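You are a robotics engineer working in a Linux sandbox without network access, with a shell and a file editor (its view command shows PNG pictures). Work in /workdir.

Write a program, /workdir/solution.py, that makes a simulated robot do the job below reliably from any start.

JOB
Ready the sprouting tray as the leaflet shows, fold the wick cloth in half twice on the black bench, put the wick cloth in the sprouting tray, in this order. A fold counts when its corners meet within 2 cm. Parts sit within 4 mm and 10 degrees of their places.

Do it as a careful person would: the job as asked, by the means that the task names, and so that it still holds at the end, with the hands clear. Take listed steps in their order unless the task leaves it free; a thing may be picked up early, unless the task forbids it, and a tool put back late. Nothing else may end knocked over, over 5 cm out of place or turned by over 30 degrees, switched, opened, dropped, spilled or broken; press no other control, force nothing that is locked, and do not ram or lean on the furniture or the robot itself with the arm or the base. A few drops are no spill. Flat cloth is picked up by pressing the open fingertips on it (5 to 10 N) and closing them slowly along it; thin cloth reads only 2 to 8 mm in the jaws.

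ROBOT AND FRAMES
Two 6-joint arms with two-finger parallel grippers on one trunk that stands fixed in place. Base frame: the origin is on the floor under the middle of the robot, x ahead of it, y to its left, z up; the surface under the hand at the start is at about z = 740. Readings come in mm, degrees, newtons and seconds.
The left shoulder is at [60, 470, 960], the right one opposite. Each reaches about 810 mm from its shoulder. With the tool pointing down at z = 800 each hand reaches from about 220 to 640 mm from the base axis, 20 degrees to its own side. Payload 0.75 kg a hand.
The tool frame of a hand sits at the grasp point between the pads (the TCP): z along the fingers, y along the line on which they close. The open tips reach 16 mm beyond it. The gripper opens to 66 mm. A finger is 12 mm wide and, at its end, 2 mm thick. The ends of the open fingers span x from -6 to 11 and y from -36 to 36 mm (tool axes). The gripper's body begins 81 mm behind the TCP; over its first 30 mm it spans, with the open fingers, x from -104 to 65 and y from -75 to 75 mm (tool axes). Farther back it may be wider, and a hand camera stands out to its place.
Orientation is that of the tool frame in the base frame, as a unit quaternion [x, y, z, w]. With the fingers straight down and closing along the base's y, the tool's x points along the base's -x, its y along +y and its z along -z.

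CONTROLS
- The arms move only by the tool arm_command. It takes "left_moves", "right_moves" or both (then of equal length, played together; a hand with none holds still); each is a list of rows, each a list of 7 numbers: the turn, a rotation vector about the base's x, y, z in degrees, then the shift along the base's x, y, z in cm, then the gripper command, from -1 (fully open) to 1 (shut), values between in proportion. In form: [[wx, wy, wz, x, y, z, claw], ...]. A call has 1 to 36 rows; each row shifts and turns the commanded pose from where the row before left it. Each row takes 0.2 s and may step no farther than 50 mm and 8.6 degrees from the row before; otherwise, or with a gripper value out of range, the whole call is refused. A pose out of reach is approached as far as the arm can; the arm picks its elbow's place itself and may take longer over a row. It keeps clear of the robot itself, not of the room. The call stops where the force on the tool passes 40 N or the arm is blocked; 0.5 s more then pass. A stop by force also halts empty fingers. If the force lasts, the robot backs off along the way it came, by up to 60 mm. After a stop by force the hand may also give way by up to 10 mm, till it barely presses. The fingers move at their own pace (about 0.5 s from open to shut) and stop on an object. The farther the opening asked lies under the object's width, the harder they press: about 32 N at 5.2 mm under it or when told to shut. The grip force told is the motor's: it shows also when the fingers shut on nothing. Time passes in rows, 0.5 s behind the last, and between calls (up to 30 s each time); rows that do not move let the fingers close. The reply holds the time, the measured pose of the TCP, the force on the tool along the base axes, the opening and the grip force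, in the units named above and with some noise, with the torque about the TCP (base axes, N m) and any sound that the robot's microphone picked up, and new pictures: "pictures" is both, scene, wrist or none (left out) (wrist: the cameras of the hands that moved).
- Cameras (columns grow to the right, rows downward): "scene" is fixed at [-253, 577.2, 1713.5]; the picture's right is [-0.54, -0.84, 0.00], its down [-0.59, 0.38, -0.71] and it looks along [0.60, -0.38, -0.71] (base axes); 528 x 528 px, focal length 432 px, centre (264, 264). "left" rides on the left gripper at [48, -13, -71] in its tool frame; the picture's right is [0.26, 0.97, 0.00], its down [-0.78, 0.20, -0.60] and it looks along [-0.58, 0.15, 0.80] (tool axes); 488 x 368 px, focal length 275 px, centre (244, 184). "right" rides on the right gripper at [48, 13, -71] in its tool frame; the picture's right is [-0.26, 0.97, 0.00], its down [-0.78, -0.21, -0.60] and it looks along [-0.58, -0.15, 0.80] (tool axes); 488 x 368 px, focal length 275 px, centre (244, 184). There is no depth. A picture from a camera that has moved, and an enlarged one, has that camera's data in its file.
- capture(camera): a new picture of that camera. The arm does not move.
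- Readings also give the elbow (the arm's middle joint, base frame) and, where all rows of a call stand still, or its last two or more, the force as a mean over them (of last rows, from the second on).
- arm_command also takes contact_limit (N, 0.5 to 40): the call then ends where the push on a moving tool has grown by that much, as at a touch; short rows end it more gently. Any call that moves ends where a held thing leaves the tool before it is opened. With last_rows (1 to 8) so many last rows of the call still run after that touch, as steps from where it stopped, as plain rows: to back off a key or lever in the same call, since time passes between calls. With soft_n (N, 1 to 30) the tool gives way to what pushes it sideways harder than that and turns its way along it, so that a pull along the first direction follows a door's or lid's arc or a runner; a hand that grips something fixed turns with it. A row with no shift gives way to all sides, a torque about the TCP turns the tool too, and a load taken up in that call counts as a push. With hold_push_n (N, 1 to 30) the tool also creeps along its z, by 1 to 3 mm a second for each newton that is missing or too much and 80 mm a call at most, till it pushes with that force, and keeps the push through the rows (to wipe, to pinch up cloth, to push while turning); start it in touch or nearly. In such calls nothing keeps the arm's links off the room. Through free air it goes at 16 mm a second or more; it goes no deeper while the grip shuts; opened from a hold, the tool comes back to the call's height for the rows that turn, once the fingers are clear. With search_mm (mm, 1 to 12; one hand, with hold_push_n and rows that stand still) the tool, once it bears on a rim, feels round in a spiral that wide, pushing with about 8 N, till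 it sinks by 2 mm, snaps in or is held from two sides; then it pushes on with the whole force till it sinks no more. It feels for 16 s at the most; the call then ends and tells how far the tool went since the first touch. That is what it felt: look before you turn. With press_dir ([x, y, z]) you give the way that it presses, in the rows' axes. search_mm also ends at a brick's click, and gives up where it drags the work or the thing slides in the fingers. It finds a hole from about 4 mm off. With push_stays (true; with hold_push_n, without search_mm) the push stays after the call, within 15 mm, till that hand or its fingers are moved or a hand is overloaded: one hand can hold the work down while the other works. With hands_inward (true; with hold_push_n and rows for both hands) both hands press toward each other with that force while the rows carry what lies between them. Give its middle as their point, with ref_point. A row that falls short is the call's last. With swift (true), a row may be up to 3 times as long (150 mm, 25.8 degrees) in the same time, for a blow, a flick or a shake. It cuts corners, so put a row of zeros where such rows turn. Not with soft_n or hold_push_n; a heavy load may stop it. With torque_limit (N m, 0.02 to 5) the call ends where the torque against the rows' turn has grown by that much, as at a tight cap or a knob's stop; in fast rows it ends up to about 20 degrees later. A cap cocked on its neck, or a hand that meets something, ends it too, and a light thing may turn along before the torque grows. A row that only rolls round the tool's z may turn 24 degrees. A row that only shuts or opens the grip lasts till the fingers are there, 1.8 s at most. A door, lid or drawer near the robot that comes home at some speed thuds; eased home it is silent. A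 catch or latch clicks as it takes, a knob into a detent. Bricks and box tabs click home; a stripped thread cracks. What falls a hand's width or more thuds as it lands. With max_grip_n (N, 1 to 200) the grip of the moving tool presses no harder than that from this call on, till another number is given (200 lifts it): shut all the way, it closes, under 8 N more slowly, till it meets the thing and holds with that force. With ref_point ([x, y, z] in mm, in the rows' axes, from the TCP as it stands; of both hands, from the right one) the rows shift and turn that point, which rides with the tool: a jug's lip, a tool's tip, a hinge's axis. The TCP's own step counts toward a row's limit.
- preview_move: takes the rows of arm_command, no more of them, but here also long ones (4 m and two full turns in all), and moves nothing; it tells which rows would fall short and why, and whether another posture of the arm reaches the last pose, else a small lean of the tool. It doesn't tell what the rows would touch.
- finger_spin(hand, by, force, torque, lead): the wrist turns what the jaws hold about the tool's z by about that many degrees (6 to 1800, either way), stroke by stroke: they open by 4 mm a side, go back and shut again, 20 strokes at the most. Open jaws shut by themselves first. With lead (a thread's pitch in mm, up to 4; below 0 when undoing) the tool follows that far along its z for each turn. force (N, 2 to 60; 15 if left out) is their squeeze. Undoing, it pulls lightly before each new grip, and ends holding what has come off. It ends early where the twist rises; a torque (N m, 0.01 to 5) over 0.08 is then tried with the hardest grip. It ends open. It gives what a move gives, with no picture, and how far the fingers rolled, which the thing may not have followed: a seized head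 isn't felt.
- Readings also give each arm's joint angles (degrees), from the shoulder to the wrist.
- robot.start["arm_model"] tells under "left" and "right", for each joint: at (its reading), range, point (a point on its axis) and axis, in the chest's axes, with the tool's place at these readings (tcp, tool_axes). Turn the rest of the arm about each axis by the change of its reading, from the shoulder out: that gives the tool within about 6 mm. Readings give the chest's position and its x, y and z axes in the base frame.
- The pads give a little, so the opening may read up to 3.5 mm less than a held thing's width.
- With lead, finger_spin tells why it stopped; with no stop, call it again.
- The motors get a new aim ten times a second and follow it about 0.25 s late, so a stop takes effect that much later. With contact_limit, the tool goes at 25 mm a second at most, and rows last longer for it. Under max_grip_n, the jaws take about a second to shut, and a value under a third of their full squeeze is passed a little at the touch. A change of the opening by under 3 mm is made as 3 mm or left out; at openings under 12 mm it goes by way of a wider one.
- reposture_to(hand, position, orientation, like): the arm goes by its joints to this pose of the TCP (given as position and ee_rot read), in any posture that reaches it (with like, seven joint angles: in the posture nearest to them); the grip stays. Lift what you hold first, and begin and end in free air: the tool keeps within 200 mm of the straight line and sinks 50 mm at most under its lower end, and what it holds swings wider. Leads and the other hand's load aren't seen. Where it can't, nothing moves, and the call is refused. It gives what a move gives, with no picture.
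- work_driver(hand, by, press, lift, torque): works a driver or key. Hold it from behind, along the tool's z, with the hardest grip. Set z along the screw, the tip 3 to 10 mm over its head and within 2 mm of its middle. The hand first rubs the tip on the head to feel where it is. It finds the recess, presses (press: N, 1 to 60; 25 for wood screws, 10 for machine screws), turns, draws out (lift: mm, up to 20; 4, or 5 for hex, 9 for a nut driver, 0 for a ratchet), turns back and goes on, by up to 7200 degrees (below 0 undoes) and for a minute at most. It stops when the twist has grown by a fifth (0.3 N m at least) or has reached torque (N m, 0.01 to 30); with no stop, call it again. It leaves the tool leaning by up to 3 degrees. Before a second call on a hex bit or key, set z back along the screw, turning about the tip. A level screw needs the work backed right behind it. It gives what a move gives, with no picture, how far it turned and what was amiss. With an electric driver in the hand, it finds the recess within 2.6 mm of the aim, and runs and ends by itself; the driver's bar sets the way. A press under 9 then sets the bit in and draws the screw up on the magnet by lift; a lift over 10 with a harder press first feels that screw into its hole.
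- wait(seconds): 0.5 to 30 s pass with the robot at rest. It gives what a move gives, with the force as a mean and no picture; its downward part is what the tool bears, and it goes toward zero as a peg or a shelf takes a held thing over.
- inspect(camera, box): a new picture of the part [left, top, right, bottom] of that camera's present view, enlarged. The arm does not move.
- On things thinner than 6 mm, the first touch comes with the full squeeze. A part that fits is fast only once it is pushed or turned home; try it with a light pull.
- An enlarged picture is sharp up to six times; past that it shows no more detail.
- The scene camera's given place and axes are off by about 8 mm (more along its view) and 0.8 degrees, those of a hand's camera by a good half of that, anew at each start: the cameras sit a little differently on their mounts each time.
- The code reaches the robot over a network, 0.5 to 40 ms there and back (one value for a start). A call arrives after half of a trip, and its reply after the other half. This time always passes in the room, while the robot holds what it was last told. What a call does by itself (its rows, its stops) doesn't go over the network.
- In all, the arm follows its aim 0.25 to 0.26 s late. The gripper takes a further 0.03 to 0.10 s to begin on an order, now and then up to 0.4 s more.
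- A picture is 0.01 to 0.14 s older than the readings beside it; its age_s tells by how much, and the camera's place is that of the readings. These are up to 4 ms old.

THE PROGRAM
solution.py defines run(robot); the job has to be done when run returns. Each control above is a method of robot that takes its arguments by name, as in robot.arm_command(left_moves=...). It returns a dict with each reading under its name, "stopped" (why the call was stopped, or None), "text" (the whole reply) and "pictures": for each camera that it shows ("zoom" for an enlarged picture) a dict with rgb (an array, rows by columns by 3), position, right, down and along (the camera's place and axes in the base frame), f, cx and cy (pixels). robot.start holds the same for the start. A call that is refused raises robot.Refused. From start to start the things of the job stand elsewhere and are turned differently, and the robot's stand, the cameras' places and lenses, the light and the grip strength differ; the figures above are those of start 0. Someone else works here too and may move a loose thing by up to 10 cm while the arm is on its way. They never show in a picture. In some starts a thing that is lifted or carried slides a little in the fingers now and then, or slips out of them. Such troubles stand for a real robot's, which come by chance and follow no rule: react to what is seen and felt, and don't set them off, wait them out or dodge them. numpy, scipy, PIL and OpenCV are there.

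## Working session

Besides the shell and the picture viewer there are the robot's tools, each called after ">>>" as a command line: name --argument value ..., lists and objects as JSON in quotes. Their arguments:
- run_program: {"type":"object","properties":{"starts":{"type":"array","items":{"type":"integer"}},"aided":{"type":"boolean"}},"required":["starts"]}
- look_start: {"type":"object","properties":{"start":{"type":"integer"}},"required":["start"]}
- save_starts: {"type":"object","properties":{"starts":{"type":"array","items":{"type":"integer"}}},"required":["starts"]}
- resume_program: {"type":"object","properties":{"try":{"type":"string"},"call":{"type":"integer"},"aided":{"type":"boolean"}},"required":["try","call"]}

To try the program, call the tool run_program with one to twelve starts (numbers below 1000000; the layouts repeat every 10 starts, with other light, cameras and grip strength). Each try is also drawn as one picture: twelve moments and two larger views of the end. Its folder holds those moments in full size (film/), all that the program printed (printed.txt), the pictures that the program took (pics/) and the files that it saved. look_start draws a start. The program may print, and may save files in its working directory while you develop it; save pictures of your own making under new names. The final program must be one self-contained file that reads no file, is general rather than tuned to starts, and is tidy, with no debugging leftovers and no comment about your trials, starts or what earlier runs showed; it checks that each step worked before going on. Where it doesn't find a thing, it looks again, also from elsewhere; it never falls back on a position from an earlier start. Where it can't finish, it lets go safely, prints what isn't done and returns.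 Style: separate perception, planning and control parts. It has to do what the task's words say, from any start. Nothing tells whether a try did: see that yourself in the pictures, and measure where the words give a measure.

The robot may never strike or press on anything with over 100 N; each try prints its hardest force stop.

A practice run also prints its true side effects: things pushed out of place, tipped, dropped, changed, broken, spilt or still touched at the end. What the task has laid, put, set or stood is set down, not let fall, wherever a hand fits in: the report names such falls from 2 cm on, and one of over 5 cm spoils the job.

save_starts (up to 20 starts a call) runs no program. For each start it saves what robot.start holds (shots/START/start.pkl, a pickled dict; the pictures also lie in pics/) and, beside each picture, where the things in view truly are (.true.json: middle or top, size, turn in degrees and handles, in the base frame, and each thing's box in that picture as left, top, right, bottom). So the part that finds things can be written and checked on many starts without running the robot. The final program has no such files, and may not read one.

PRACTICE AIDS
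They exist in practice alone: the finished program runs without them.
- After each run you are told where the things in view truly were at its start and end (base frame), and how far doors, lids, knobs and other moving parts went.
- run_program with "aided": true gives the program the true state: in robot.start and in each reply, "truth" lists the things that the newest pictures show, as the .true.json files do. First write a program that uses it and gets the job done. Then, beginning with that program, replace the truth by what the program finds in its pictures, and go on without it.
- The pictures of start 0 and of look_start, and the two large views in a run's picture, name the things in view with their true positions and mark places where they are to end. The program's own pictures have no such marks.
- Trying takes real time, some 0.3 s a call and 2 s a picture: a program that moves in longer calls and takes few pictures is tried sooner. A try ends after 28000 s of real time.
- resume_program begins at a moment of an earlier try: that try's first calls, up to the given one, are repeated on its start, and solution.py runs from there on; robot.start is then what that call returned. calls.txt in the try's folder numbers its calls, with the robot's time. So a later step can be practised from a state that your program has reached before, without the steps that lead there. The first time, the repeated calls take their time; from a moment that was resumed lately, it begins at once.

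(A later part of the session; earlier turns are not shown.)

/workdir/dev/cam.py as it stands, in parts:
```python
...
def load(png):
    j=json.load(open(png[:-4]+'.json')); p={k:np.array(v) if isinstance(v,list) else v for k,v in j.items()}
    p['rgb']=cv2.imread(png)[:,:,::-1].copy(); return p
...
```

```bash
cd /workdir && cat src/30_things.py src/50_control.py
```

```text
# ============================================================================
# Perception: the things of the job
# ============================================================================

SOCKET_TOP = 26.0       # height of the tray's and the rack's top over the bench
SEAT = 6.0              # height of a seated part's foot over the bench


@dataclass
class Kind:
    """A kind of part. Its frame has the origin at its foot and z along it."""
    name: str
    colour: str
    solids: list
    width: float        # across the place where it is held
    grip_height: float  # where the pads bear on it
    mark_height: float  # of the middle of its coloured portion
    stem: float         # radius of the portion that enters the socket
    height: float


def dial(name, colour):
    solids = [cylinder(4.0, (0, 20), "metal"), cylinder(7.0, (20, 34), "metal"),
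              cylinder(15.0, (33.8, 46.2), colour), cylinder(12.8, (46.7, 46.8), "white")]
    return Kind(name, colour, solids, 30.0, 40.0, 41.0, 4.0, 46.0)


FEEDER = Kind("drip feeder", "blue",
              [cylinder(10.0, (0, 20), "blue"), cylinder(14.0, (20, 31), "blue"),
               cylinder(16.0, (34, 86), "clear", scale=np.inf),
               *(cylinder(16.1, (z - 0.55, z + 0.55), "blue", scale=2.2) for z in (48, 60, 72))],
              32.0, 54.0, 25.0, 10.0, 86.0)
THERMOMETER = dial("dial thermometer", "red")
METER = dial("moisture meter", "purple")
STAKE = Kind("name stake", "yellow",
             [cylinder(4.0, (0, 20), "yellow"), cylinder(7.0, (20, 34), "yellow"),
              box((-1.5, 1.5), (-15, 15), (34.5, 56), "yellow")],
             30.0, 44.0, 40.0, 4.0, 56.0)


@dataclass
class Socket:
    kind: Kind
    at: tuple
    filled: bool

    @property
    def seat(self):
        return frame(None, [*self.at, SEAT])


class Holder:
    """The tray or the rack. Its frame lies on the bench under the middle socket."""

    def __init__(self, name, body, sockets, ringed):
        self.name, self.body, self.sockets, self.ringed = name, body, sockets, ringed
        self.pose = None

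    def solids(self):
        solids = list(self.body)
        for socket in self.sockets:
            kind, top = socket.kind, SOCKET_TOP
            if self.ringed:
                solids.append(cylinder(kind.stem + 7.4, (top, top + 0.1), kind.colour, socket.at))
            if socket.filled:
                solids += [solid.placed(socket.seat) for solid in kind.solids[1:]]
            else:
                bore = cylinder(kind.stem + 2.0, (top, top + 0.2), "green" if self.ringed else None, socket.at)
                solids.append(bore)
        return solids

    def placed_solids(self):
        return [solid.placed(self.pose) for solid in self.solids()]

    def marks(self):
        """The coloured spots by which it is known: their colours and places."""
        return [(s.kind.colour, np.array([*s.at, SEAT + s.kind.mark_height if s.filled else SOCKET_TOP]))
                for s in self.sockets if s.filled or self.ringed]


def empty_tray():
    body = [box((-21.5, 21.5), (-110, 110), (0, SOCKET_TOP), "green"),
            box((-241, -21.5), (-109.5, 109.5), (0, SOCKET_TOP - 0.7), "green")]
    kinds = (FEEDER, THERMOMETER, STAKE, METER, FEEDER)
    sockets = [Socket(kind, (0.0, 46.0 * (2 - i)), False) for i, kind in enumerate(kinds)]
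    return Holder("sprouting tray", body, sockets, True)


def full_rack():
    body = [box((-120, 120), (-24, 24), (1, SOCKET_TOP), "grey")]
    kinds = (THERMOMETER, METER, STAKE, FEEDER, FEEDER)
    sockets = [Socket(kind, (48.0 * (i - 2), 0.0), True) for i, kind in enumerate(kinds)]
    return Holder("socket block", body, sockets, False)


HUES = {"red": (2, 16, 0.42), "yellow": (48, 13, 0.5), "green": (122, 38, 0.18),
        "blue": (222, 22, 0.3), "purple": (283, 34, 0.22)}


def colour_mask(picture, colour):
    smooth = cv2.GaussianBlur(picture.colours, (0, 0), 0.7)
    hue, saturation, value = np.moveaxis(cv2.cvtColor(smooth, cv2.COLOR_RGB2HSV), -1, 0)
    middle, width, least = HUES[colour]
    return (np.abs(wrap(hue - middle)) < width) & (saturation > least) & (value > 45) & (picture.hidden == 0)


def colour_spots(picture, colour, z, sizes=(8.0, 60.0)):
    """Where spots of a colour and of about a part's size would lie at this height."""
    mask = cv2.morphologyEx(colour_mask(picture, colour).astype(np.uint8), cv2.MORPH_CLOSE, np.ones((3, 3)))
    _, _, stats, _ = cv2.connectedComponentsWithStats(mask)
    stats = stats[1:][stats[1:, cv2.CC_STAT_AREA] >= 8]
    places = picture.on_level(stats[:, :2] + stats[:, 2:4] / 2, z)
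    size = stats[:, 2:4].max(1) * np.linalg.norm(places - picture.eye, axis=1) / picture.focal
    return places[(size > sizes[0]) & (size < sizes[1]) & (np.linalg.norm(places[:, :2], axis=1) < 1200)]


def guess_poses(picture, holder):
    """Poses that put the holder's coloured marks on spots in the picture, the best first."""
    marks = holder.marks()
    local = np.array([place for _, place in marks])
    spots = [colour_spots(picture, colour, BENCH_Z + place[2]) for colour, place in marks]
    guesses = []
    for i in range(len(marks)):
        for j in range(i):
            span = np.linalg.norm((local[i] - local[j])[:2])
            for a in spots[i]:
                for b in spots[j]:
                    stretch = np.linalg.norm((a - b)[:2]) / span
                    if not 0.7 < stretch < 1.35:
                        continue
                    axes = rotation([0, 0, azimuth_of(a - b) - azimuth_of(local[i] - local[j])])
                    middle = (local[i] + local[j]) / 2
                    places = (a + b) / 2 + (local - middle) @ axes.T * stretch
                    gaps = np.array([np.linalg.norm((s - p)[:, :2], axis=1).min(initial=99.0)
                                     for s, p in zip(spots, places)])
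                    if (gaps < 14).sum() >= min(3, len(marks)):
                        origin = np.r_[(places.mean(0) - axes @ local.mean(0))[:2], BENCH_Z]
                        guesses.append((np.minimum(gaps, 20).sum() + 10 * abs(stretch - 1), frame(axes, origin)))
    distinct = []
    for _, pose in sorted(guesses, key=lambda guess: guess[0]):
        if all(np.abs(difference(pose, other)).max() > 6 for other in distinct):
            distinct.append(pose)
    return distinct[:3]


def sight_holder(picture, holder, calibrated=True, others=()):
    """Find the tray or the rack in a picture: where it was last, else by its colours."""
    spread = [12, 12, 3, 0.6, 0.6, 5] if calibrated else [25, 25, 15, 4, 4, 6]
    solids = holder.solids()

    def refine(pose):
        level = level_frame([*pose[:2, 3], BENCH_Z], yaw_of(pose))
        return fit_solids(picture, solids, pose, spread, (7, 6, 4, 3, 2, 1.3, 0.9), others, level)

    def swept(pose):
        poses = [pose @ level_frame([0, 0, 0], yaw) for yaw in np.arange(-9, 9.1, 1.5)]
        return sweep(picture, solids, poses, grid(26 * heading(0), 26 * heading(90), 2.0), 2.0, others)[0]

    sightings = []
    if holder.pose is not None:
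        sightings.append(refine(holder.pose))
        if sightings[0].share > 0.7 and sightings[0].matched > 25:
            return sightings[0]
    for pose in [holder.pose] * len(sightings) + guess_poses(picture, holder):
        sightings.append(refine(swept(pose)))
        if sightings[-1].share > 0.75 and sightings[-1].matched > 60:
            break
    return max((s for s in sightings if s.share > 0.55 and s.matched > 40), key=lambda s: s.matched, default=None)


def sight_held(picture, kind, pose):
    """Fit a part that is pinched in the fingers, where it may have slid or swung."""
    (across, closing, along), pinch = picture.tool[:3, :3].T, carry(picture.tool, PAD)
    ways = np.array([np.r_[np.radians(np.cross(turn, pose[:3, 3] - pinch)), turn]
                     for turn in (2.0 * across, 3.0 * closing, 2.0 * along)]
                    + [np.r_[slide, 0, 0, 0] for slide in (2.0 * across, 0.8 * closing, 2.0 * along)])
    spread, reaches = ways.T @ ways, (2.0, 1.5, 1.0, 0.8, 0.6)
    best = fit_solids(picture, kind.solids, pose, spread, reaches)
    if best.share < 0.8:
        poses = [turned(pose, closing * angle, pinch) for angle in np.arange(-36, 37, 3)]
        starts = sweep(picture, kind.solids, poses, grid(10 * across, 16 * along, 1.0), 1.0)[:5]
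        fits = [fit_solids(picture, kind.solids, start, spread, reaches) for start in starts]
        best = max([best] + fits, key=lambda fit: fit.share)
    return best if best.share > 0.5 else None


def sight_seated(picture, kind, seat, others):
    """Fit a part that should stand in a socket."""
    sighting = fit_solids(picture, kind.solids[1:], seat, [0.7, 0.7, 4.0, 1.0, 1.0, 6.0], (3, 2, 1.2, 0.8), others)
    return sighting if sighting.share > 0.55 else None


# ============================================================================
# Control: moving the hands
# ============================================================================

PLAY = np.array([0.27, 0.72, 0.38, 0.15, 0.18, 0.1])     # a joint's lag behind its command, by friction
STIFFNESS = np.array([0.75, 4.0, 3.5, 0.18, 0.65, 0.18])  # N m per degree
FAST, STEADY, SLOW = 38.0, 18.0, 6.0                      # mm per row
SHUT = 0.0


def spaced(routes, speed):
    """Poses, one for each row, along routes that are travelled together with a gentle start and stop."""
    def length(a, b):
        step = difference(b, a)
        return max(np.linalg.norm(step[:3]), 5.5 * np.linalg.norm(step[3:]), 1e-3)

    legs = np.max([[length(a, b) for a, b in zip(route, route[1:])] for route in routes], 0)
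    marks = np.r_[0.0, np.cumsum(legs)]
    count = int(np.ceil(marks[-1] / speed)) + (marks[-1] > 0.6 * speed) + (marks[-1] > 3 * speed)
    pace = np.minimum(np.minimum(np.arange(count) + 0.7, count - 0.5 - np.arange(count)) / 2.0, 1.0)
    rows = [[] for _ in routes]
    for done in np.cumsum(pace) / pace.sum() * marks[-1]:
        leg = min(np.searchsorted(marks, done) - 1, len(legs) - 1)
        for route, poses in zip(routes, rows):
            poses.append(nudged(route[leg], difference(route[leg + 1], route[leg]) * (done - marks[leg]) / legs[leg]))
    return rows


class Hand:
    """One arm with its gripper and camera. All its poses are true ones, not readings."""

    def __init__(self, body, side):
        self.body, self.side = body, side
        self.model = ArmModel(body.robot.start, side)
        self.slack = np.zeros(6)      # where in the friction's play each joint's command lies
        self.sag = np.zeros(6)        # what is added to the commands to bear the load
        self.strain = np.zeros(6)     # how far the commands lie beyond something that the hand presses on
        self.load = 0.0
        self.aperture = FULL_OPENING
        self.read(body.robot.start)

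    def read(self, reply):
        rough = np.array(reply[self.side + "_joint angles"], float)[ArmModel.JOINTS]
        self.joints = self.model.refined(rough, stated_tool(reply, self.side))
        self.opening = float(reply[self.side + "_width"])
        self.force = np.array(reply[self.side + "_ft_force"], float)

    @property
    def pose(self):
        return self.model.true_pose(self.joints)

    @property
    def tip(self):
        return carry(self.pose, FINGERTIP)

    def commands(self, poses):
        """Joint commands, from the present one on, that overcome friction and load along the poses."""
        joints, slack = self.joints, self.slack
        commands = [joints + slack + self.sag + self.strain]
        for pose in poses:
            previous, joints = joints, self.model.reading_for(pose, joints)
            slack = np.clip(slack + 8.0 * (joints - previous), -PLAY, PLAY)
            lever = np.degrees(self.model.forward(joints, True)[1][2]) / 1000.0
            self.sag = self.load * lever / STIFFNESS
            commands.append(joints + slack + self.sag)
        self.slack = slack
        return commands

    def picture(self, data):
        picture = Picture(data, self.pose @ self.model.mount)
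        picture.tool, picture.joints = self.pose, self.joints
        picture.hide_fingers(self.opening)
        return picture

    def look(self, window=None):
        """A new picture; with a window (left, top, right, bottom) an enlarged one."""
        if window is None:
            return self.picture(self.body.call("capture", camera=self.side)["pictures"][self.side])
        box = [int(edge) for edge in window]
        return self.picture(self.body.call("inspect", camera=self.side, box=box)["pictures"]["zoom"])

    def move(self, *poses, speed=FAST, **options):
        return self.body.move({self: poses}, speed, **options)

    def shift(self, vector, speed=STEADY, **options):
        return self.move(shifted(self.pose, vector), speed=speed, **options)

    def set_opening(self, opening, rows=1):
        self.body.set_openings({self: opening}, rows)

    def settle(self, pose, point=FINGERTIP, level=1.8, height=2.5):
        """Bring a point that rides with the tool to where it is in the pose; the wrist does the last of it."""
        goal = carry(pose, point)
        for attempt in range(6):
            now = self.pose
            miss = goal - carry(now, point)
            askew = np.linalg.norm(difference(pose, now)[3:])
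            lenience = 1.0 + 0.15 * attempt
            if abs(miss[2]) > height * lenience or np.linalg.norm(miss[:2]) > 4.0 or askew > 2.0 * lenience:
                self.move(pose, speed=STEADY)
            elif np.linalg.norm(miss[:2]) > level * lenience:
                wrist = now[:3, 3] - self.model.hand_length * now[:3, 2]
                lever = carry(now, point) - wrist
                step = np.r_[miss[:2], -(miss[:2] @ lever[:2]) / lever[2]]
                self.move(turned(now, np.degrees(np.cross(lever, step)) / (lever @ lever), wrist), speed=STEADY)
            else:
                return True
        return False


class Body:
    """Both hands, and the calls to the robot."""

    def __init__(self, robot):
        self.robot = robot
        self.hands = {side: Hand(self, side) for side in ("left", "right")}

    def call(self, control, **arguments):
        reply = getattr(self.robot, control)(**arguments)
        for hand in self.hands.values():
            if hand.side + "_position" in reply:
                hand.read(reply)
        return reply

    def move(self, routes, speed=FAST, **options):
        """Move hands together through their poses. Returns why the move was stopped, or None."""
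        tracks = spaced([[hand.pose, *poses] for hand, poses in routes.items()], speed)
        return self.follow(dict(zip(routes, tracks)), **options)

    def follow(self, tracks, pressing=False, **options):
        """Move hands together through poses that lie a row apart, in free air or pressing on something."""
        before = {hand: (hand.joints, hand.slack) for hand in tracks}
        steps, goals = {}, {}
        for hand, poses in tracks.items():
            commands = hand.commands(poses)
            goals[hand] = commands[-1] - hand.slack - hand.sag
            aims = [hand.model.forward(joints) for joints in commands]
            steps[hand] = np.array([difference(b, a) for a, b in zip(aims, aims[1:])])
        pieces = np.max([np.maximum(np.linalg.norm(s[:, :3], axis=1) / 49.0, np.linalg.norm(s[:, 3:], axis=1) / 8.4)
                         for s in steps.values()], 0).astype(int) + 1
        rows = {hand: [self.row(step, hand.aperture) for step in np.repeat(s / pieces[:, None], pieces, 0)]
                for hand, s in steps.items()}
        stopped = self.send(rows, **options)
        for hand, (joints, slack) in before.items():
            moved = hand.joints - joints
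            short = np.zeros(6) if stopped else goals[hand] - hand.joints
            hand.strain = short * pressing
            stuck = (np.abs(moved) < 0.08) & (not pressing)
            hand.slack = np.where(stuck, np.clip(hand.slack + short, -0.85 * PLAY, 0.85 * PLAY), hand.slack)
        return stopped

    def set_openings(self, openings, count=1):
        rows = {hand: [self.row(np.zeros(6), width) for width in np.linspace(hand.aperture, opening, count + 1)[1:]]
                for hand, opening in openings.items()}
        for hand, opening in openings.items():
            hand.aperture = opening
        self.send(rows)
        if any(opening == SHUT and hand.opening > 60 for hand, opening in openings.items()):
            self.call("wait", seconds=0.5)

    def send(self, rows, **options):
        for first in range(0, len(next(iter(rows.values()))), 36):
            moves = {hand.side + "_moves": some[first:first + 36] for hand, some in rows.items()}
            stopped = self.call("arm_command", **moves, **options)["stopped"]
            if stopped:
                return stopped
        return None

    @staticmethod
    def row(step, opening):
        claw = np.clip(1.0 - 2.0 * opening / FULL_OPENING, -1.0, 1.0)
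        return [float(value) for value in (*step[3:], *(step[:3] / 10.0), claw)]
```

```bash
cd /workdir && cat src/60_plan.py src/70_parts.py src/90_run.py
```

```text
# ============================================================================
# Planning: poses for looking, gripping and travelling
# ============================================================================

TRAVEL_Z = 930.0        # the fingertips clear everything but the leaflet at this height


def bearing(hand, point):
    return azimuth_of(np.asarray(point) - hand.model.shoulder)


def aimed(point, azimuth, tilt, offset=FINGERTIP):
    """The tool pose that puts a point of the tool frame on a point of the room."""
    return tool_pose(point, azimuth, tilt) @ frame(None, -np.asarray(offset, float))


def easy_tilt(hand, places, least, most, offset=FINGERTIP):
    """The least tilt with which the hand reaches each (point, azimuth) with a well bent elbow."""
    for tilt in np.arange(least, most + 0.1):
        spare = min(hand.model.spare_reach(aimed(point, azimuth, tilt, offset)) for point, azimuth in places)
        if spare > 60.0:
            break
    if spare < 5.0:
        raise Trouble(f"the {hand.side} hand cannot reach {np.round(places[0][0])}")
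    return tilt


def view_pose(hand, point, azimuth, tilt, offset):
    """A pose from which the camera sees the point at the given place of the tool frame."""
    for _ in range(12):
        pose = aimed(point, azimuth, tilt, offset)
        if hand.model.spare_reach(pose) > 10.0:
            break
        tilt, offset = min(tilt + 3.0, 40.0), np.add(offset, [-4.0, 0.0, 4.0])
    return pose


def within_reach(hand, pose):
    """The pose, drawn toward the shoulder as far as is needed."""
    missing = 8.0 - hand.model.spare_reach(pose)
    return shifted(pose, -heading(bearing(hand, pose[:3, 3])) * 1.1 * max(missing, 0.0))


def raised(hand, pose, z):
    """The pose with the fingertips at least that high."""
    return within_reach(hand, shifted(pose, UP * max(0.0, z - carry(pose, FINGERTIP)[2])))


def backed(pose, distance):
    return pose @ frame(None, [0.0, 0.0, -distance])


def over(hand, pose, z=TRAVEL_Z):
    """A route to the pose that crosses the bench at that height."""
    return [raised(hand, hand.pose, z), raised(hand, pose, z), pose]


def rest_pose(hand):
    side = np.sign(hand.model.shoulder[1])
    return tool_pose(hand.model.shoulder + [330.0, -70.0 * side, 40.0], -10.0 * side, 0.0)


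# ============================================================================
# The job: readying the tray
# ============================================================================

RACK_WEIGHT = 5.5
RACK_GRIP_Z = 10.0


def search(hand, holder, calibrated=True):
    """Look for the tray or the rack from one place after another, and note where it is."""
    side = np.sign(hand.model.shoulder[1])
    spots = [(560, 240), (560, 400), (560, 80), (420, 240), (420, 400), (420, 80), (660, 300), (560, 540)]
    if side < 0:
        spots = [(590, 400), (560, 250), (560, 540), (420, 400), (420, 250), (500, 80), (420, 540), (680, 400)]
    spots = [np.array([x, side * y, BENCH_Z]) for x, y in spots]
    if holder.pose is not None:
        spots.insert(0, holder.pose[:3, 3])
    for spot in spots:
        hand.move(*over(hand, view_pose(hand, spot, bearing(hand, spot) * 0.6, 0.0, (-130, 0, 270))))
        sighting = sight_holder(hand.look(), holder, calibrated)
        if sighting:
            holder.pose = sighting.pose
            return sighting
    raise Trouble(f"the {holder.name} was not found")


def calibrate(body, pairs):
    """Each hand looks at its holder from several sides, which shows the errors of its readings."""
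    sightings = {hand: [search(hand, holder, False)] for hand, holder in pairs.items()}
    views = [(0, 4, (-35, 0, 150)), (42, 22, (-10, 0, 135)), (0, 30, (-15, 0, 135)), (-42, 22, (-10, 0, 135)),
             (-20, 0, (-20, 0, 130))]
    for turn, tilt, offset in views:
        routes = {}
        for hand, holder in pairs.items():
            point = carry(holder.pose, UP * SOCKET_TOP)
            routes[hand] = [view_pose(hand, point, bearing(hand, point) + turn, tilt, offset)]
        body.move(routes)
        for hand, holder in pairs.items():
            sighting = sight_holder(hand.look(), holder, False)
            if sighting:
                sightings[hand].append(sighting)
                holder.pose = sighting.pose
    for hand, holder in pairs.items():
        holder.pose, misfit = hand.model.calibrate(sightings[hand])
        note("calibrated", hand.side, len(sightings[hand]), hand.model.errors, misfit, holder.pose[:3, 3],
             [round(s.share, 2) for s in sightings[hand]])


def locate(hand, holder, others=(), picture=None):
    """Measure the holder's pose from where the hand is. Returns how far it is from where it was believed."""
    sighting = sight_holder(picture or hand.look(), holder, others=others)
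    if sighting is None:
        note("  locate", holder.name, "failed")
        return None
    step = difference(sighting.pose, holder.pose)
    note("  locate", holder.name, step, sighting.matched, sighting.share)
    holder.pose = sighting.pose
    return max(np.linalg.norm(step[:3]), 2.0 * abs(step[5]))


def close_in(hand, holder, goal, distance, others=lambda: ()):
    """Go to the pose goal() backed off by a distance, and look, till the holder is where it was believed."""
    for _ in range(4):
        hand.move(*over(hand, backed(goal(), distance), TRAVEL_Z - 60))
        moved = locate(hand, holder, others())
        if moved is None:
            search(hand, holder)
        elif moved < 12.0:
            return
    raise Trouble(f"the {holder.name} could not be kept in view")


def rack_grip(rack_pose, tilt):
    return rack_pose @ aimed([4.0, 0.0, RACK_GRIP_Z], 0.0, tilt)


def move_rack(hand, rack, place):
    """Carry the rack, just clear of the bench, to a new pose. Returns where it was taken from."""
    def tilt():
        return easy_tilt(hand, [(carry(p, [4, 0, RACK_GRIP_Z]), yaw_of(p)) for p in (rack.pose, place)], 8.0, 19.0)

    hand.set_opening(FULL_OPENING)
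    close_in(hand, rack, lambda: rack_grip(rack.pose, tilt()), 110.0)
    grip = rack_grip(rack.pose, tilt())
    hand.move(shifted(grip, UP * 60), shifted(grip, UP * 26))
    locate(hand, rack)
    grip = rack_grip(rack.pose, tilt())
    hand.settle(shifted(grip, UP * 24), level=3.0, height=5.0)
    hand.move(grip, speed=SLOW)
    hand.settle(grip, level=2.5, height=3.0)
    hand.set_opening(SHUT, 3)
    note("rack gripped", hand.opening, difference(hand.pose, grip))
    origin = rack.pose
    held = inverse(hand.pose) @ rack.pose
    hand.load = RACK_WEIGHT
    start = shifted(hand.pose, UP * 20)
    hand.move(start, speed=SLOW)
    note("rack lifted", difference(hand.pose, start), hand.force)
    down = place @ inverse(held)
    hand.move(start, shifted(down, UP * 18), speed=STEADY)
    note("rack carried", difference(hand.pose, shifted(down, UP * 18)), hand.force)
    hand.move(shifted(down, UP * 4), speed=SLOW)
    note("rack low", difference(hand.pose, down), hand.force)
    hand.load = 0.0
    hand.move(down, speed=SLOW)
    note("rack down", difference(hand.pose, down), hand.force)
    hand.set_opening(FULL_OPENING, 3)
    rack.pose = place
    hand.move(shifted(hand.pose, UP * 60), backed(down, 130.0))
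    locate(hand, rack)
    return origin


CLOSE_UP = (130, 0, 358, 230)       # the window of a hand's picture that shows a held part and what is under it


class Dropped(Trouble):
    """What the hand held has slipped out of it."""


class HeldPart:
    """A part in the fingers, with its pose in the tool frame."""

    def __init__(self, hand, kind, pose):
        self.hand, self.kind = hand, kind
        self.in_hand = inverse(hand.pose) @ pose

    @property
    def pose(self):
        return self.hand.pose @ self.in_hand

    def solids(self):
        return [solid.placed(self.pose) for solid in self.kind.solids]

    def tool_for(self, pose):
        return pose @ inverse(self.in_hand)

    def check(self):
        if self.hand.opening < self.kind.width - 8.0:
            raise Dropped(f"the {self.kind.name} slipped out of the fingers")

    def move(self, *poses, speed=FAST):
        self.hand.move(*(within_reach(self.hand, self.tool_for(pose)) for pose in poses), speed=speed)
        self.check()

    def measure(self, picture):
        """Note how it lies in the fingers now. Returns how far its foot has moved in them."""
        sighting = sight_held(picture, self.kind, self.pose)
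        if sighting is None:
            note("  held part not seen")
            return 0.0
        step = difference(sighting.pose, self.pose)
        note("  held", step, sighting.matched, sighting.share)
        self.in_hand = inverse(picture.tool) @ sighting.pose
        return np.linalg.norm(step[:3])


def part_grip(kind, turn, tilt):
    """The tool's pose in the part's frame."""
    return aimed(UP * kind.grip_height, turn, tilt, PAD)


def take_part(hand, rack, slot, grip):
    """Draw a part out of the rack."""
    kind = slot.kind

    def goal():
        return rack.pose @ slot.seat @ grip

    hand.aperture = kind.width + 18.0
    close_in(hand, rack, lambda: shifted(goal(), rack.pose[:3, 0] * -0.4 * max(slot.at[0], 0.0)), 90.0)
    hand.move(backed(goal(), kind.height - kind.grip_height + 20.0))
    locate(hand, rack, picture=hand.look(CLOSE_UP))
    hand.move(goal(), speed=SLOW)
    note("settled", hand.settle(goal(), PAD), difference(hand.pose, goal()))
    hand.set_opening(SHUT, 3)
    part = HeldPart(hand, kind, rack.pose @ slot.seat)
    note(kind.name, "gripped", hand.opening, difference(hand.pose, goal()))
    part.check()
    part.move(shifted(part.pose, UP * 32), speed=SLOW)
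    slot.filled = False
    part.measure(hand.look(CLOSE_UP))
    return part


def insert_part(part, tray, socket):
    """Bring a held part over its socket and push it home."""
    hand = part.hand

    def above(height):
        return shifted(tray.pose @ socket.seat, UP * height)

    lookout = shifted(above(90), -heading(yaw_of(tray.pose)) * 8)
    part.move(shifted(part.pose, UP * 55), lookout)
    picture = hand.look()
    part.measure(picture)
    locate(hand, tray, part.solids(), picture)
    for _ in range(4):
        part.move(above(28), speed=STEADY)
        picture = hand.look(CLOSE_UP)
        part.measure(picture)
        locate(hand, tray, part.solids(), picture)
        hover = part.tool_for(above(24))
        note("settled", hand.settle(hover, part.in_hand[:3, 3], 0.8, 2.5), difference(part.pose, above(24)))
        for aim, reached in ((11, 15.5), (5, 15.5), (-2, 2.5), (-10, 2.5)):
            height = part.pose[2, 3] - above(0)[2, 3]
            if height > reached and (aim > 0 or height < 15.5):
                hand.shift(above(aim)[:3, 3] - part.pose[:3, 3], SLOW, pressing=True)
                note("  down", difference(part.pose, above(0)), hand.force)
        part.check()
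        if part.pose[2, 3] < above(3.5)[2, 3]:
            hand.shift(np.zeros(3))
            return
        hand.shift(UP * (above(28)[2, 3] - part.pose[2, 3]), SLOW)
    raise Trouble(f"the {part.kind.name} would not enter its socket")


def transfer(hand, rack, slot, tray, socket, turn):
    kind = slot.kind
    places = [(carry(h.pose @ s.seat, UP * (kind.grip_height + 15)), yaw_of(h.pose) + turn)
              for h, s in ((rack, slot), (tray, socket))]
    part = take_part(hand, rack, slot, part_grip(kind, turn, easy_tilt(hand, places, 24.0 if turn else 16.0, 32.0, PAD)))
    insert_part(part, tray, socket)
    hand.set_opening(kind.width + 9.0, 2)
    hand.move(backed(hand.pose, kind.height - kind.grip_height + 22.0), backed(hand.pose, 80), speed=STEADY)
    others = tray.placed_solids()
    socket.filled = True
    picture = hand.look(CLOSE_UP)
    locate(hand, tray, picture=picture)
    s = sight_seated(picture, kind, tray.pose @ socket.seat, others)
    note("seated", s and (difference(s.pose, tray.pose @ socket.seat), s.matched, s.share))


def note(*words):
    pass


class Job:
    def __init__(self, robot):
        self.body = Body(robot)
        self.left, self.right = self.body.hands["left"], self.body.hands["right"]
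        self.tray, self.rack = empty_tray(), full_rack()
        self.rack_home = None

    def survey(self):
        start = self.body.robot.start
        for hand in self.body.hands.values():
            hand.model.mount, _ = find_camera_mount(start["pictures"][hand.side], stated_tool(start, hand.side),
                                                    hand.opening)
        calibrate(self.body, {self.left: self.rack, self.right: self.tray})

    def fetch_rack(self):
        self.rack_home = move_rack(self.left, self.rack, level_frame([400.0, -38.0, BENCH_Z], 0.0))
        self.left.move(*over(self.left, rest_pose(self.left)))
        search(self.right, self.rack)

    def fit(self, slot, socket, turn):
        transfer(self.right, self.rack, self.rack.sockets[slot], self.tray, self.tray.sockets[socket], turn)

    def return_rack(self):
        self.right.move(*over(self.right, rest_pose(self.right)))
        move_rack(self.left, self.rack, self.rack_home)

    def steps(self):
        return [("survey", self.survey), ("fetch", self.fetch_rack),
                ("feeder1", lambda: self.fit(3, 4, 0.0)), ("feeder2", lambda: self.fit(4, 0, 0.0)),
                ("red", lambda: self.fit(0, 1, 42.0)), ("purple", lambda: self.fit(1, 3, -42.0)),
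                ("stake", lambda: self.fit(2, 2, 0.0)), ("return", self.return_rack)]


def run(robot):
    for _, step in Job(robot).steps():
        step()
```

```bash
cd /workdir && cat dev/build.sh dev/debug.py dev/cfg.py dev/util.py dev/mont.py; ls runs* 2>/dev/null | head -40
```

```text
#!/bin/bash
# build.sh [extra files]: lib.py from src; solution.py = src + extras
cd /workdir; cat src/*.py > dev/lib.py; cat src/*.py "$@" > solution.py


# ---- development harness
import pickle, traceback, io, sys, time
np.set_printoptions(precision=1, suppress=True, linewidth=200)
LOG=[]; STATE={}
def note(*words):
    with open('notes.txt','a') as f:
        f.write('[%d %.0fs] '%(len(LOG)-1+STATE.get('base',0),STATE.get('t',0))+' '.join(('%.2f'%w if isinstance(w,(float,np.floating)) else str(w)) for w in words)+'\n')
def truth(name):
    return STATE.get('truth',{}).get(name)
class Logged:
    def __init__(s,r):
        s._r=r; s.start=r.start; s.Refused=r.Refused; LOG.append(('start',{},r.start))
    def __getattr__(s,n):
        def f(**k):
            o=getattr(s._r,n)(**k); LOG.append((n,k,o)); STATE['t']=o.get('time_s',STATE.get('t',0))
            if o.get('stopped'): note('   stop:',o['stopped'][:110])
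            for l in o['text'].split('\n'):
                if 'sound' in l or 'heard' in l or 'short' in l: note('   text:',l[:160])
            for t in o.get('truth',[]): STATE.setdefault('truth',{})[t['name']+(' top' if 'top' in t else '')]=t
            return o
        return f
def _flat(x,memo):
    if id(x) in memo: return memo[id(x)]
    if isinstance(x,Logged): return None
    if type(x).__name__ in('Job','Body','Hand','ArmModel','Holder','Socket','Cloth'):
        d=memo[id(x)]={'__class__':type(x).__name__}
        d.update({k:_flat(v,memo) for k,v in vars(x).items() if k!='body' or type(x).__name__!='Holder'}); return d
    if isinstance(x,(list,tuple)): return [_flat(v,memo) for v in x]
    if isinstance(x,dict): return {k:_flat(v,memo) for k,v in x.items()}
    return x if isinstance(x,(np.ndarray,float,int,str,bool,np.generic)) else None
def _restore(x,d,seen):
    if id(x) in seen: return
    seen.add(id(x))
    for k,v in d.items():
        if k=='__class__' or v is None: continue
        cur=getattr(x,k,None)
        if isinstance(v,dict) and '__class__' in v:
            if cur is None: cur=globals()[v['__class__']].__new__(globals()[v['__class__']]); setattr(x,k,cur)
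            _restore(cur,v,seen)
        elif k=='sockets':
            for a,b in zip(cur,v): a.filled=b['filled']
        elif k=='hands':
            for n in v: _restore(cur[n],v[n],seen)
        else: setattr(x,k,v)
def run(robot):
    robot=Logged(robot)
    try:
        if RESUME:
            now=robot.start
            first,base,saved=pickle.load(open('/workdir/runs/%s/ck_%s.pkl'%RESUME,'rb'))
            robot.start=first; job=Job(robot); _restore(job,saved,set()); STATE['base']=base
            LOG[0]=('start',{},first)
        else: job=Job(robot); first=robot.start
        steps=dict(job.steps())
        for name in PLAN or list(steps):
            note('==',name)
            steps[name]() if name in steps else globals()[name](job)
            pickle.dump((first,len(LOG)-1+STATE.get('base',0),_flat(job,{})),open('ck_%s.pkl'%name,'wb'))
            note('== done',name,{h.side:h.model.errors for h in job.body.hands.values()} if name=='survey' else '')
    except Exception: print(traceback.format_exc()[-900:])
    finally: pickle.dump(LOG,open('log.pkl','wb'))
RESUME=('013_start3','feeder1')
PLAN=['feeder2','red','purple','stake','return']
import pickle,time,sys; from lib import *
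np.set_printoptions(precision=2, suppress=True, linewidth=200)
def models(st):
    M={}
    for h in('left','right'):
        M[h]=ArmModel(st,h); M[h].mount,_=find_camera_mount(st['pictures'][h],stated_tool(st,h),st[h+'_width'])
    return M
def mkpic(m,h,data,o):
    q=m.solve(stated_tool(o,h),np.array(o[h+'_joint angles'])[m.JOINTS]); tool=m.true_pose(q)
    p=Picture(data,tool@m.mount); p.tool=tool; p.joints=q; p.hide_fingers(o[h+'_width']); return p
def hand_pics(run):
    L=pickle.load(open(f'/workdir/runs/{run}/log.pkl','rb')); last={}; out=[]
    for n,k,o in L:
        last.update(o)
        for c,p in o.get('pictures',{}).items():
            h=k.get('camera',c)
            if h!='scene': out.append((h,p,dict(last)))
    return L[0][2],out
def draw(p,solids,sc=2,hide=True):
    im=cv2.resize(p.rgb,None,fx=sc,fy=sc,interpolation=cv2.INTER_CUBIC)
    if hide:
        cs,_=cv2.findContours(p.hidden,cv2.RETR_LIST,cv2.CHAIN_APPROX_SIMPLE); cv2.drawContours(im,[(c*sc).astype(np.int32) for c in cs],-1,(255,0,255),1)
    if solids:
        P,D,C=visible_edges(p,solids); uv,n=image_normals(p,P,D); off,f=find_edges(p,uv,n,C,2.)
        for u,o,ff in zip(uv,off,f): cv2.circle(im,tuple(int(x*16) for x in u*sc-.5),20,(0,255,255) if ff and abs(o)<1 else (255,0,0),-1,cv2.LINE_AA,4)
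    return im
def show(ims,cols,name='a'):
    ims=list(ims)
    H=max(i.shape[0] for i in ims); W=max(i.shape[1] for i in ims)
    ims=[cv2.copyMakeBorder(i,0,H-i.shape[0],0,W-i.shape[1],0) for i in ims]
    while len(ims)%cols: ims.append(ims[0]*0)
    cv2.imwrite(f'/workdir/view/{name}.png',np.vstack([np.hstack(ims[i:i+cols]) for i in range(0,len(ims),cols)])[:,:,::-1])
def calls(run):
    L=pickle.load(open(f'/workdir/runs/{run}/log.pkl','rb')); last={}; out=[]
    for n,k,o in L:
        last.update(o); out.append((n,k,dict(last),o.get('pictures',{})))
    return out
def ck_models(run,name='survey'):
    first,base,saved=pickle.load(open(f'/workdir/runs/{run}/ck_{name}.pkl','rb')); M={}
    for h in('left','right'):
        M[h]=ArmModel(first,h); d=saved['body']['hands'][h]['model']; M[h].errors=d['errors']; M[h].mount=d['mount']
    return M,saved
def pic_at(C,M,i):
    n,k,o,ps=C[i]; h=k['camera']; return mkpic(M[h],h,list(ps.values())[0],o)
import sys,cv2,glob,numpy as np,os
# usage: mont.py out cols scale files...
out,cols,sc=sys.argv[1],int(sys.argv[2]),float(sys.argv[3])
fs=sys.argv[4:]
ims=[]
for f in fs:
    im=cv2.imread(f); im=cv2.resize(im,None,fx=sc,fy=sc,interpolation=cv2.INTER_AREA if sc<1 else cv2.INTER_CUBIC)
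    cv2.putText(im,os.path.basename(f)[:-4],(3,14),0,.5,(0,255,255),1); ims.append(im)
H=max(i.shape[0] for i in ims); W=max(i.shape[1] for i in ims)
ims=[cv2.copyMakeBorder(i,0,H-i.shape[0],0,W-i.shape[1],0) for i in ims]
while len(ims)%cols: ims.append(ims[0]*0)
cv2.imwrite('/workdir/view/'+out+'.png',np.vstack([np.hstack(ims[i:i+cols]) for i in range(0,len(ims),cols)]))
002_start1
002_start5
003_start1
004_start0
005_start0
006_start0
007_start0
007_start13
008_start0
009_start0
009_start21
010_start0
011_start2
012_start2
013_start3
014_start3
```

```bash
cd /workdir && ls runs/006_start0 runs/006_start0/pics runs/006_start0/film runs/014_start3 | head -100; cat runs/006_start0/printed.txt | head -60; cat dev/e6.py; cat dev/base.py | head -90
```

```text
runs/006_start0:
calls.txt
film
film.png
log.pkl
pics
printed.txt
solution.py

runs/006_start0/film:
00_0s.png
01_6s.png
02_6s.png
03_17s.png
04_17s.png
05_25s.png
06_25s.png
07_30s.png
08_30s.png
09_36s.png
10_36s.png
11_38s.png

runs/006_start0/pics:
000_left.json
000_left.png
000_right.json
000_right.png
000_scene.json
000_scene.png
002_left.json
002_left.png
002_right.json
002_right.png
005_left.json
005_left.png
008_right.json
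008_right.png
010_zoom.json
010_zoom.png
011_left.json
011_left.png
011_right.json
011_right.png
012_zoom.json
012_zoom.png
014_zoom.json
014_zoom.png
015_left.json
015_left.png
015_right.json
015_right.png
017_zoom.json
017_zoom.png
019_zoom.json
019_zoom.png
023_left.json
023_left.png
023_right.json
023_right.png
024_zoom.json
024_zoom.png

runs/014_start3:
calls.txt
ck_feeder2.pkl
ck_purple.pkl
ck_red.pkl
ck_return.pkl
ck_stake.pkl
film
film.png
log.pkl
notes.txt
pics
printed.txt
solution.py
stopped stopped in row 8 (left hand): the force on the tool changed by as much as was asked; the commanded pose now lies on the row's line, as far along as the tool got
left touch [602.5  73.1 759.9] [11.3, -11.6, -1.8]
 None [608.4  68.9 759.5] [-4.7, 4.7, 9.3] 0.0 17.3 ['time_s: 17.3']
stopped stopped in row 7 (right hand): the force on the tool changed by as much as was asked; the commanded pose now lies on the row's line, as far along as the tool got
right touch [ 606.4 -178.7  764.9] [4.1, 2.8, -0.3]
 None [ 610.9 -175.4  764.1] [-1.1, 0.2, 10.5] 1.8 24.9 ['time_s: 24.9']
([[347, 93, 741], [336, -209, 741], [585, -198, 807], [649, 57, 741]], 807.0, 0.92) [572.1  69.7 830.6] [ 567.2 -181.8  818.9] 0.0 1.8
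([[353, 93, 741], [330, -209, 741], [493, -200, 850], [622, -17, 741]], 850.0, 0.71) [475.4  67.4 872.5] [ 472.8 -182.3  860.3] 0.0 1.8
([[357, 91, 741], [318, -210, 741], [400, -202, 829], [587, -67, 741]], 829.0, 0.61) [377.6  67.7 848.5] [ 374.7 -182.6  835.6] 0.0 1.8
([[357, 90, 741], [318, -211, 741], [367, -199, 768], [575, -76, 741]], 768.0, 0.58) [340.1  66.2 787. ] [ 336.2 -181.7  770.5] 0.0 1.8
([[357, 90, 741], [318, -211, 741], [365, -207, 767], [575, -76, 741]], 767.0, 0.58)
def run(robot):
    b=Bot2(robot)
    for h,s in(('left',1),('right',-1)):
        R=tool_R(-s*50,-12); p=np.array([440,-55+s*55,850.])
        if h=='left': b.to('right',[400,-400,1000],tool_R(0,0))
        b.to(h,p+[0,0,120],R); b.to(h,p,R)
        for g in(-1,0):
            b.jaw(h,g,pictures='wrist')
        b.call('inspect',camera=h,box=[160,80,340,216])
        b.jaw(h,-1); b.to(h,p+[0,s*250,150],R)
    save()
import numpy as np, pickle, os, time
from scipy.spatial.transform import Rotation as Rot
np.set_printoptions(precision=1, suppress=True, linewidth=200)
LOG=[]
def tool_R(az, tilt, roll=0):
    R0=np.diag([-1.,1,-1])
    return Rot.from_euler('z',az,degrees=True).as_matrix()@Rot.from_euler('y',-tilt,degrees=True).as_matrix()@R0@Rot.from_euler('z',roll,degrees=True).as_matrix()
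class Bot:
    def __init__(s,robot):
        s.r=robot; s.last=dict(robot.start); s.grip={'left':-1,'right':-1}; LOG.append(('start',{},robot.start))
    def call(s,name,**k):
        o=getattr(s.r,name)(**k); s.last.update(o); LOG.append((name,k,o)); return o
    def pose(s,h):
        return np.array(s.last[h+'_position']), Rot.from_quat(s.last[h+'_ee_rot']).as_matrix()
    def rows(s,h,p,R,step=30,ang=6,n=None):
        p0,R0=s.pose(h)
        d=np.array(p)-p0; w=Rot.from_matrix(R@R0.T).as_rotvec(degrees=True)
        n=n or int(max(1,np.ceil(np.linalg.norm(d)/step),np.ceil(np.linalg.norm(w)/ang)))
        return [[*(w/n),*(d/n/10),s.grip[h]]]*n
    def go(s,h,p,R,step=30,ang=6,**k):
        rows=s.rows(h,p,R,step,ang)
        for i in range(0,len(rows),36):
            o=s.call('arm_command',**{h+'_moves':[[float(x) for x in r] for r in rows[i:i+36]]},**k)
        return o
    def err(s,h,p,R):
        p0,R0=s.pose(h)
        return p0-p, Rot.from_matrix(R0@R.T).as_rotvec(degrees=True)
def things(o):
    d={}
    for t in o.get('truth',[]):
        n=t['name']+(' top' if 'top' in t else '')
        while n in d: n+='2'
        d[n]=t
    return d
def save():
    pickle.dump(LOG,open('log.pkl','wb'))
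class Bot2(Bot):
    def __init__(s,robot):
        super().__init__(robot); s.cmd={h:s.pose(h) for h in('left','right')}
    def to(s,h,p,R,step=35,ang=7,n=None,**k):
        p0,R0=s.cmd[h]
        d=np.array(p)-p0; w=Rot.from_matrix(R@R0.T).as_rotvec(degrees=True)
        n=n or int(max(1,np.ceil(np.linalg.norm(d)/step),np.ceil(np.linalg.norm(w)/ang)))
        rows=[[float(x) for x in [*(w/n),*(d/n/10),s.grip[h]]]]*n
        for i in range(0,n,36):
            o=s.call('arm_command',**{h+'_moves':rows[i:i+36]},**k)
        s.cmd[h]=(np.array(p,float),R)
        if o['stopped']: print('stopped',o['stopped']); s.cmd[h]=s.pose(h)
        return o
    def jaw(s,h,g,**k):
        s.grip[h]=g
        return s.call('arm_command',**{h+'_moves':[[0,0,0,0,0,0,g]]*2},**k)
    def path(s,P,**k):
        # P: hand -> list of (p,R,grip)
        rows={}
        for h,L in P.items():
            p0,R0=s.cmd[h]; rr=[]
            for p,R,g in L:
                p=np.array(p,float); rr.append([float(x) for x in [*Rot.from_matrix(R@R0.T).as_rotvec(degrees=True),*((p-p0)/10),g]]); p0,R0=p,R
            rows[h]=rr; s.cmd[h]=(p0,R0); s.grip[h]=L[-1][2]
        n=len(rr)
        for i in range(0,n,36):
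            o=s.call('arm_command',**{h+'_moves':rows[h][i:i+36] for h in rows},**k)
            if o['stopped']:
                print('stopped',o['stopped'])
                for h in rows: s.cmd[h]=s.pose(h)
                break
        return o
    def both(s,G,step=35,ang=7,**k):
        n=1
        for h,(p,R) in G.items():
            p0,R0=s.cmd[h]; n=max(n,int(np.ceil(np.linalg.norm(p-p0)/step)),int(np.ceil(Rot.from_matrix(R@R0.T).magnitude()*57.3/ang)))
        P={}
        for h,(p,R) in G.items():
            p0,R0=s.cmd[h]; w=Rot.from_matrix(R@R0.T).as_rotvec()
            P[h]=[(p0+(p-p0)*t,Rot.from_rotvec(w*t).as_matrix()@R0,s.grip[h]) for t in np.arange(1,n+1)/n]
        return s.path(P,**k)
    def zoom(s,X,r):
        p=s.r.start['pictures']['scene'] if 'scene' in s.r.start['pictures'] else s.call('capture',camera='scene')['pictures']['scene']
        d=np.array(X)-p['position']; z=d@p['along']; c=np.array([d@p['right'],d@p['down']])/z*p['f']+[p['cx'],p['cy']]; h=p['f']*r/z
        return s.call('inspect',camera='scene',box=[int(c[0]-h),int(c[1]-h),int(c[0]+h),int(c[1]+h)])
def gw(w): return 1-w/33.
def cloth(o):
    t=things(o).get('wick cloth')
    return t and (np.array(t['own_corners']).astype(int).tolist(),t['top_z'],t['lies_open'])
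```

View /workdir/start0/pics/000_scene.png

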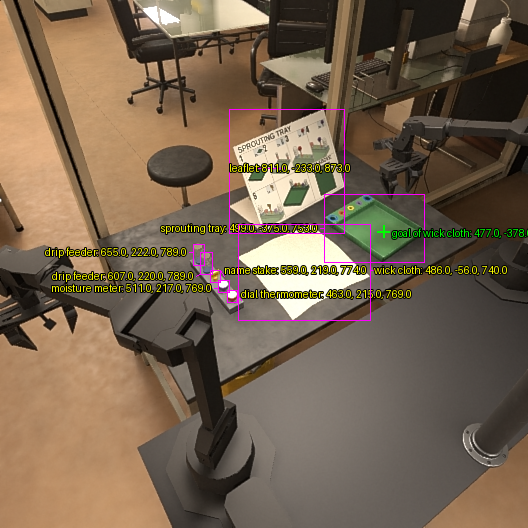

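```bash
cd /workdir && cat runs/006_start0/solution.py | sed -n '85,200p'; python3 - <<'E'
import json,glob
for s in range(10):
    f=glob.glob(f'shots/{s}/*scene*.true.json')+glob.glob(f'shots/{s}/pics/*scene*.true.json')
    d=json.load(open(f[0]))
    d=d if isinstance(d,list) else d.get('things',d)
    for t in d:
        if 'cloth' in t['name']: print(s,t)
E
```

```text
    return t and (np.array(t['own_corners']).astype(int).tolist(),t['top_z'],t['lies_open'])
def pinch(b,h,w,push=7):
    o=b.to(h,b.cmd[h][0]+[0,0,-45],b.cmd[h][1],step=5,contact_limit=6); print(h,'touch',b.pose(h)[0],o[h+'_ft_force'])
    rows=[[0,0,0,0,0,0,gw(w)]]*3+[[0,0,0,0,0,0,float(g)] for g in np.linspace(gw(w),1,12)]
    o=b.call('arm_command',**{h+'_moves':rows},hold_push_n=push,press_dir=[0,0,-1],pictures='wrist'); b.grip[h]=1; b.cmd[h]=b.pose(h)
    print(o['text'][:0],o['stopped'],b.pose(h)[0],o[h+'_ft_force'],o[h+'_width'],o['time_s'],[l for l in o['text'].split('\n') if not l.startswith(('left','right','chest'))])
def run(robot):
    b=Bot2(robot); T=things(robot.start)
    c=np.array(T['wick cloth']['own_corners']); w=36
    R=tool_R(0,35); A={'left':c[3]+[-15,-25,0],'right':c[2]+[-15,25,0]}; B={'left':c[0]+[15,-25,0],'right':c[1]+[15,25,0]}
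    b.grip={h:gw(w) for h in A}
    b.both({h:(A[h]+[-80,0,200],R) for h in A})
    b.both({h:(A[h]+[-9,0,45],R) for h in A},pictures='wrist')
    for h in A: pinch(b,h,w)
    b.zoom([480,-50,760],260)
    P0={h:b.pose(h)[0] for h in A}
    def at(h,t):
        return P0[h]+(B[h]-A[h])*(1-np.cos(np.pi*t))/2+[0,0,110*np.sin(np.pi*t)+12*t]
    for a in range(4):
        o=b.path({h:[(at(h,t),R,1) for t in (a+np.arange(1,7)/6)/4] for h in A},pictures='wrist' if a%2==0 else 'none')
        o=b.zoom([480,-50,760],260); print(cloth(o),b.pose('left')[0],b.pose('right')[0],b.last['left_width'],b.last['right_width'])
    b.path({h:[(b.cmd[h][0],R,g) for g in np.linspace(1,gw(30),5)] for h in A})
    b.both({h:(b.cmd[h][0]+[-40,0,80],R) for h in A},step=15)
    b.both({h:(b.cmd[h][0]+[0,150 if h=='left' else -150,120],tool_R(0,0)) for h in A},pictures='wrist')
    o=b.zoom([480,-50,760],260); print(cloth(o))
    save()
0 {'name': 'wick cloth', 'centre': [486.0, -56.0, 740.0], 'corners': [[325.0, 97.0, 741.0], [333.0, -206.0, 741.0], [637.0, -203.0, 741.0], [629.0, 99.0, 741.0]], 'top_z': 742.0, 'own_corners': [[325.0, 97.0, 741.0], [333.0, -206.0, 741.0], [637.0, -203.0, 741.0], [629.0, 99.0, 741.0]], 'lies_open': 1.0, 'box': [238, 224, 370, 320]}
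1 {'name': 'wick cloth', 'centre': [486.0, -56.0, 740.0], 'corners': [[325.0, 97.0, 741.0], [333.0, -206.0, 741.0], [637.0, -203.0, 741.0], [629.0, 99.0, 741.0]], 'top_z': 742.0, 'own_corners': [[325.0, 97.0, 741.0], [333.0, -206.0, 741.0], [637.0, -203.0, 741.0], [629.0, 99.0, 741.0]], 'lies_open': 1.0, 'box': [155, 246, 296, 356]}
2 {'name': 'wick cloth', 'centre': [486.0, -56.0, 740.0], 'corners': [[325.0, 97.0, 741.0], [333.0, -206.0, 741.0], [637.0, -203.0, 741.0], [629.0, 99.0, 741.0]], 'top_z': 742.0, 'own_corners': [[325.0, 97.0, 741.0], [333.0, -206.0, 741.0], [637.0, -203.0, 741.0], [629.0, 99.0, 741.0]], 'lies_open': 1.0, 'box': [165, 222, 292, 331]}
3 {'name': 'wick cloth', 'centre': [486.0, -56.0, 740.0], 'corners': [[325.0, 97.0, 741.0], [333.0, -206.0, 741.0], [637.0, -203.0, 741.0], [629.0, 99.0, 741.0]], 'top_z': 742.0, 'own_corners': [[325.0, 97.0, 741.0], [333.0, -206.0, 741.0], [637.0, -203.0, 741.0], [629.0, 99.0, 741.0]], 'lies_open': 1.0, 'box': [170, 270, 293, 341]}
4 {'name': 'wick cloth', 'centre': [486.0, -56.0, 740.0], 'corners': [[325.0, 97.0, 741.0], [333.0, -206.0, 741.0], [637.0, -203.0, 741.0], [629.0, 99.0, 741.0]], 'top_z': 742.0, 'own_corners': [[325.0, 97.0, 741.0], [333.0, -206.0, 741.0], [637.0, -203.0, 741.0], [629.0, 99.0, 741.0]], 'lies_open': 1.0, 'box': [163, 276, 301, 350]}
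5 {'name': 'wick cloth', 'centre': [486.0, -56.0, 740.0], 'corners': [[325.0, 97.0, 741.0], [333.0, -205.0, 741.0], [637.0, -203.0, 741.0], [629.0, 100.0, 741.0]], 'top_z': 742.0, 'own_corners': [[325.0, 97.0, 741.0], [333.0, -205.0, 741.0], [637.0, -203.0, 741.0], [629.0, 100.0, 741.0]], 'lies_open': 1.0, 'box': [179, 190, 337, 324]}
6 {'name': 'wick cloth', 'centre': [486.0, -6.0, 740.0], 'corners': [[325.0, 147.0, 741.0], [333.0, -156.0, 741.0], [637.0, -153.0, 741.0], [629.0, 149.0, 741.0]], 'top_z': 742.0, 'own_corners': [[325.0, 147.0, 741.0], [333.0, -156.0, 741.0], [637.0, -153.0, 741.0], [629.0, 149.0, 741.0]], 'lies_open': 1.0, 'box': [145, 231, 289, 328]}
7 {'name': 'wick cloth', 'centre': [486.0, -56.0, 740.0], 'corners': [[325.0, 97.0, 741.0], [333.0, -206.0, 741.0], [637.0, -203.0, 741.0], [629.0, 99.0, 741.0]], 'top_z': 742.0, 'own_corners': [[325.0, 97.0, 741.0], [333.0, -206.0, 741.0], [637.0, -203.0, 741.0], [629.0, 99.0, 741.0]], 'lies_open': 1.0, 'box': [174, 253, 344, 336]}
8 {'name': 'wick cloth', 'centre': [486.0, -56.0, 740.0], 'corners': [[325.0, 97.0, 741.0], [333.0, -206.0, 741.0], [637.0, -203.0, 741.0], [629.0, 99.0, 741.0]], 'top_z': 742.0, 'own_corners': [[325.0, 97.0, 741.0], [333.0, -206.0, 741.0], [637.0, -203.0, 741.0], [629.0, 99.0, 741.0]], 'lies_open': 1.0, 'box': [197, 209, 336, 314]}
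9 {'name': 'wick cloth', 'centre': [486.0, -56.0, 740.0], 'corners': [[325.0, 97.0, 741.0], [333.0, -206.0, 741.0], [637.0, -203.0, 741.0], [629.0, 99.0, 741.0]], 'top_z': 742.0, 'own_corners': [[325.0, 97.0, 741.0], [333.0, -206.0, 741.0], [637.0, -203.0, 741.0], [629.0, 99.0, 741.0]], 'lies_open': 1.0, 'box': [202, 247, 315, 313]}
```

```bash
cd /workdir && python3 dev/mont.py a 3 1 runs/006_start0/pics/0{02_left,02_right,05_left,08_right,11_left,11_right,15_right,23_right,24_zoom}.png
```

```text
(no output)
```

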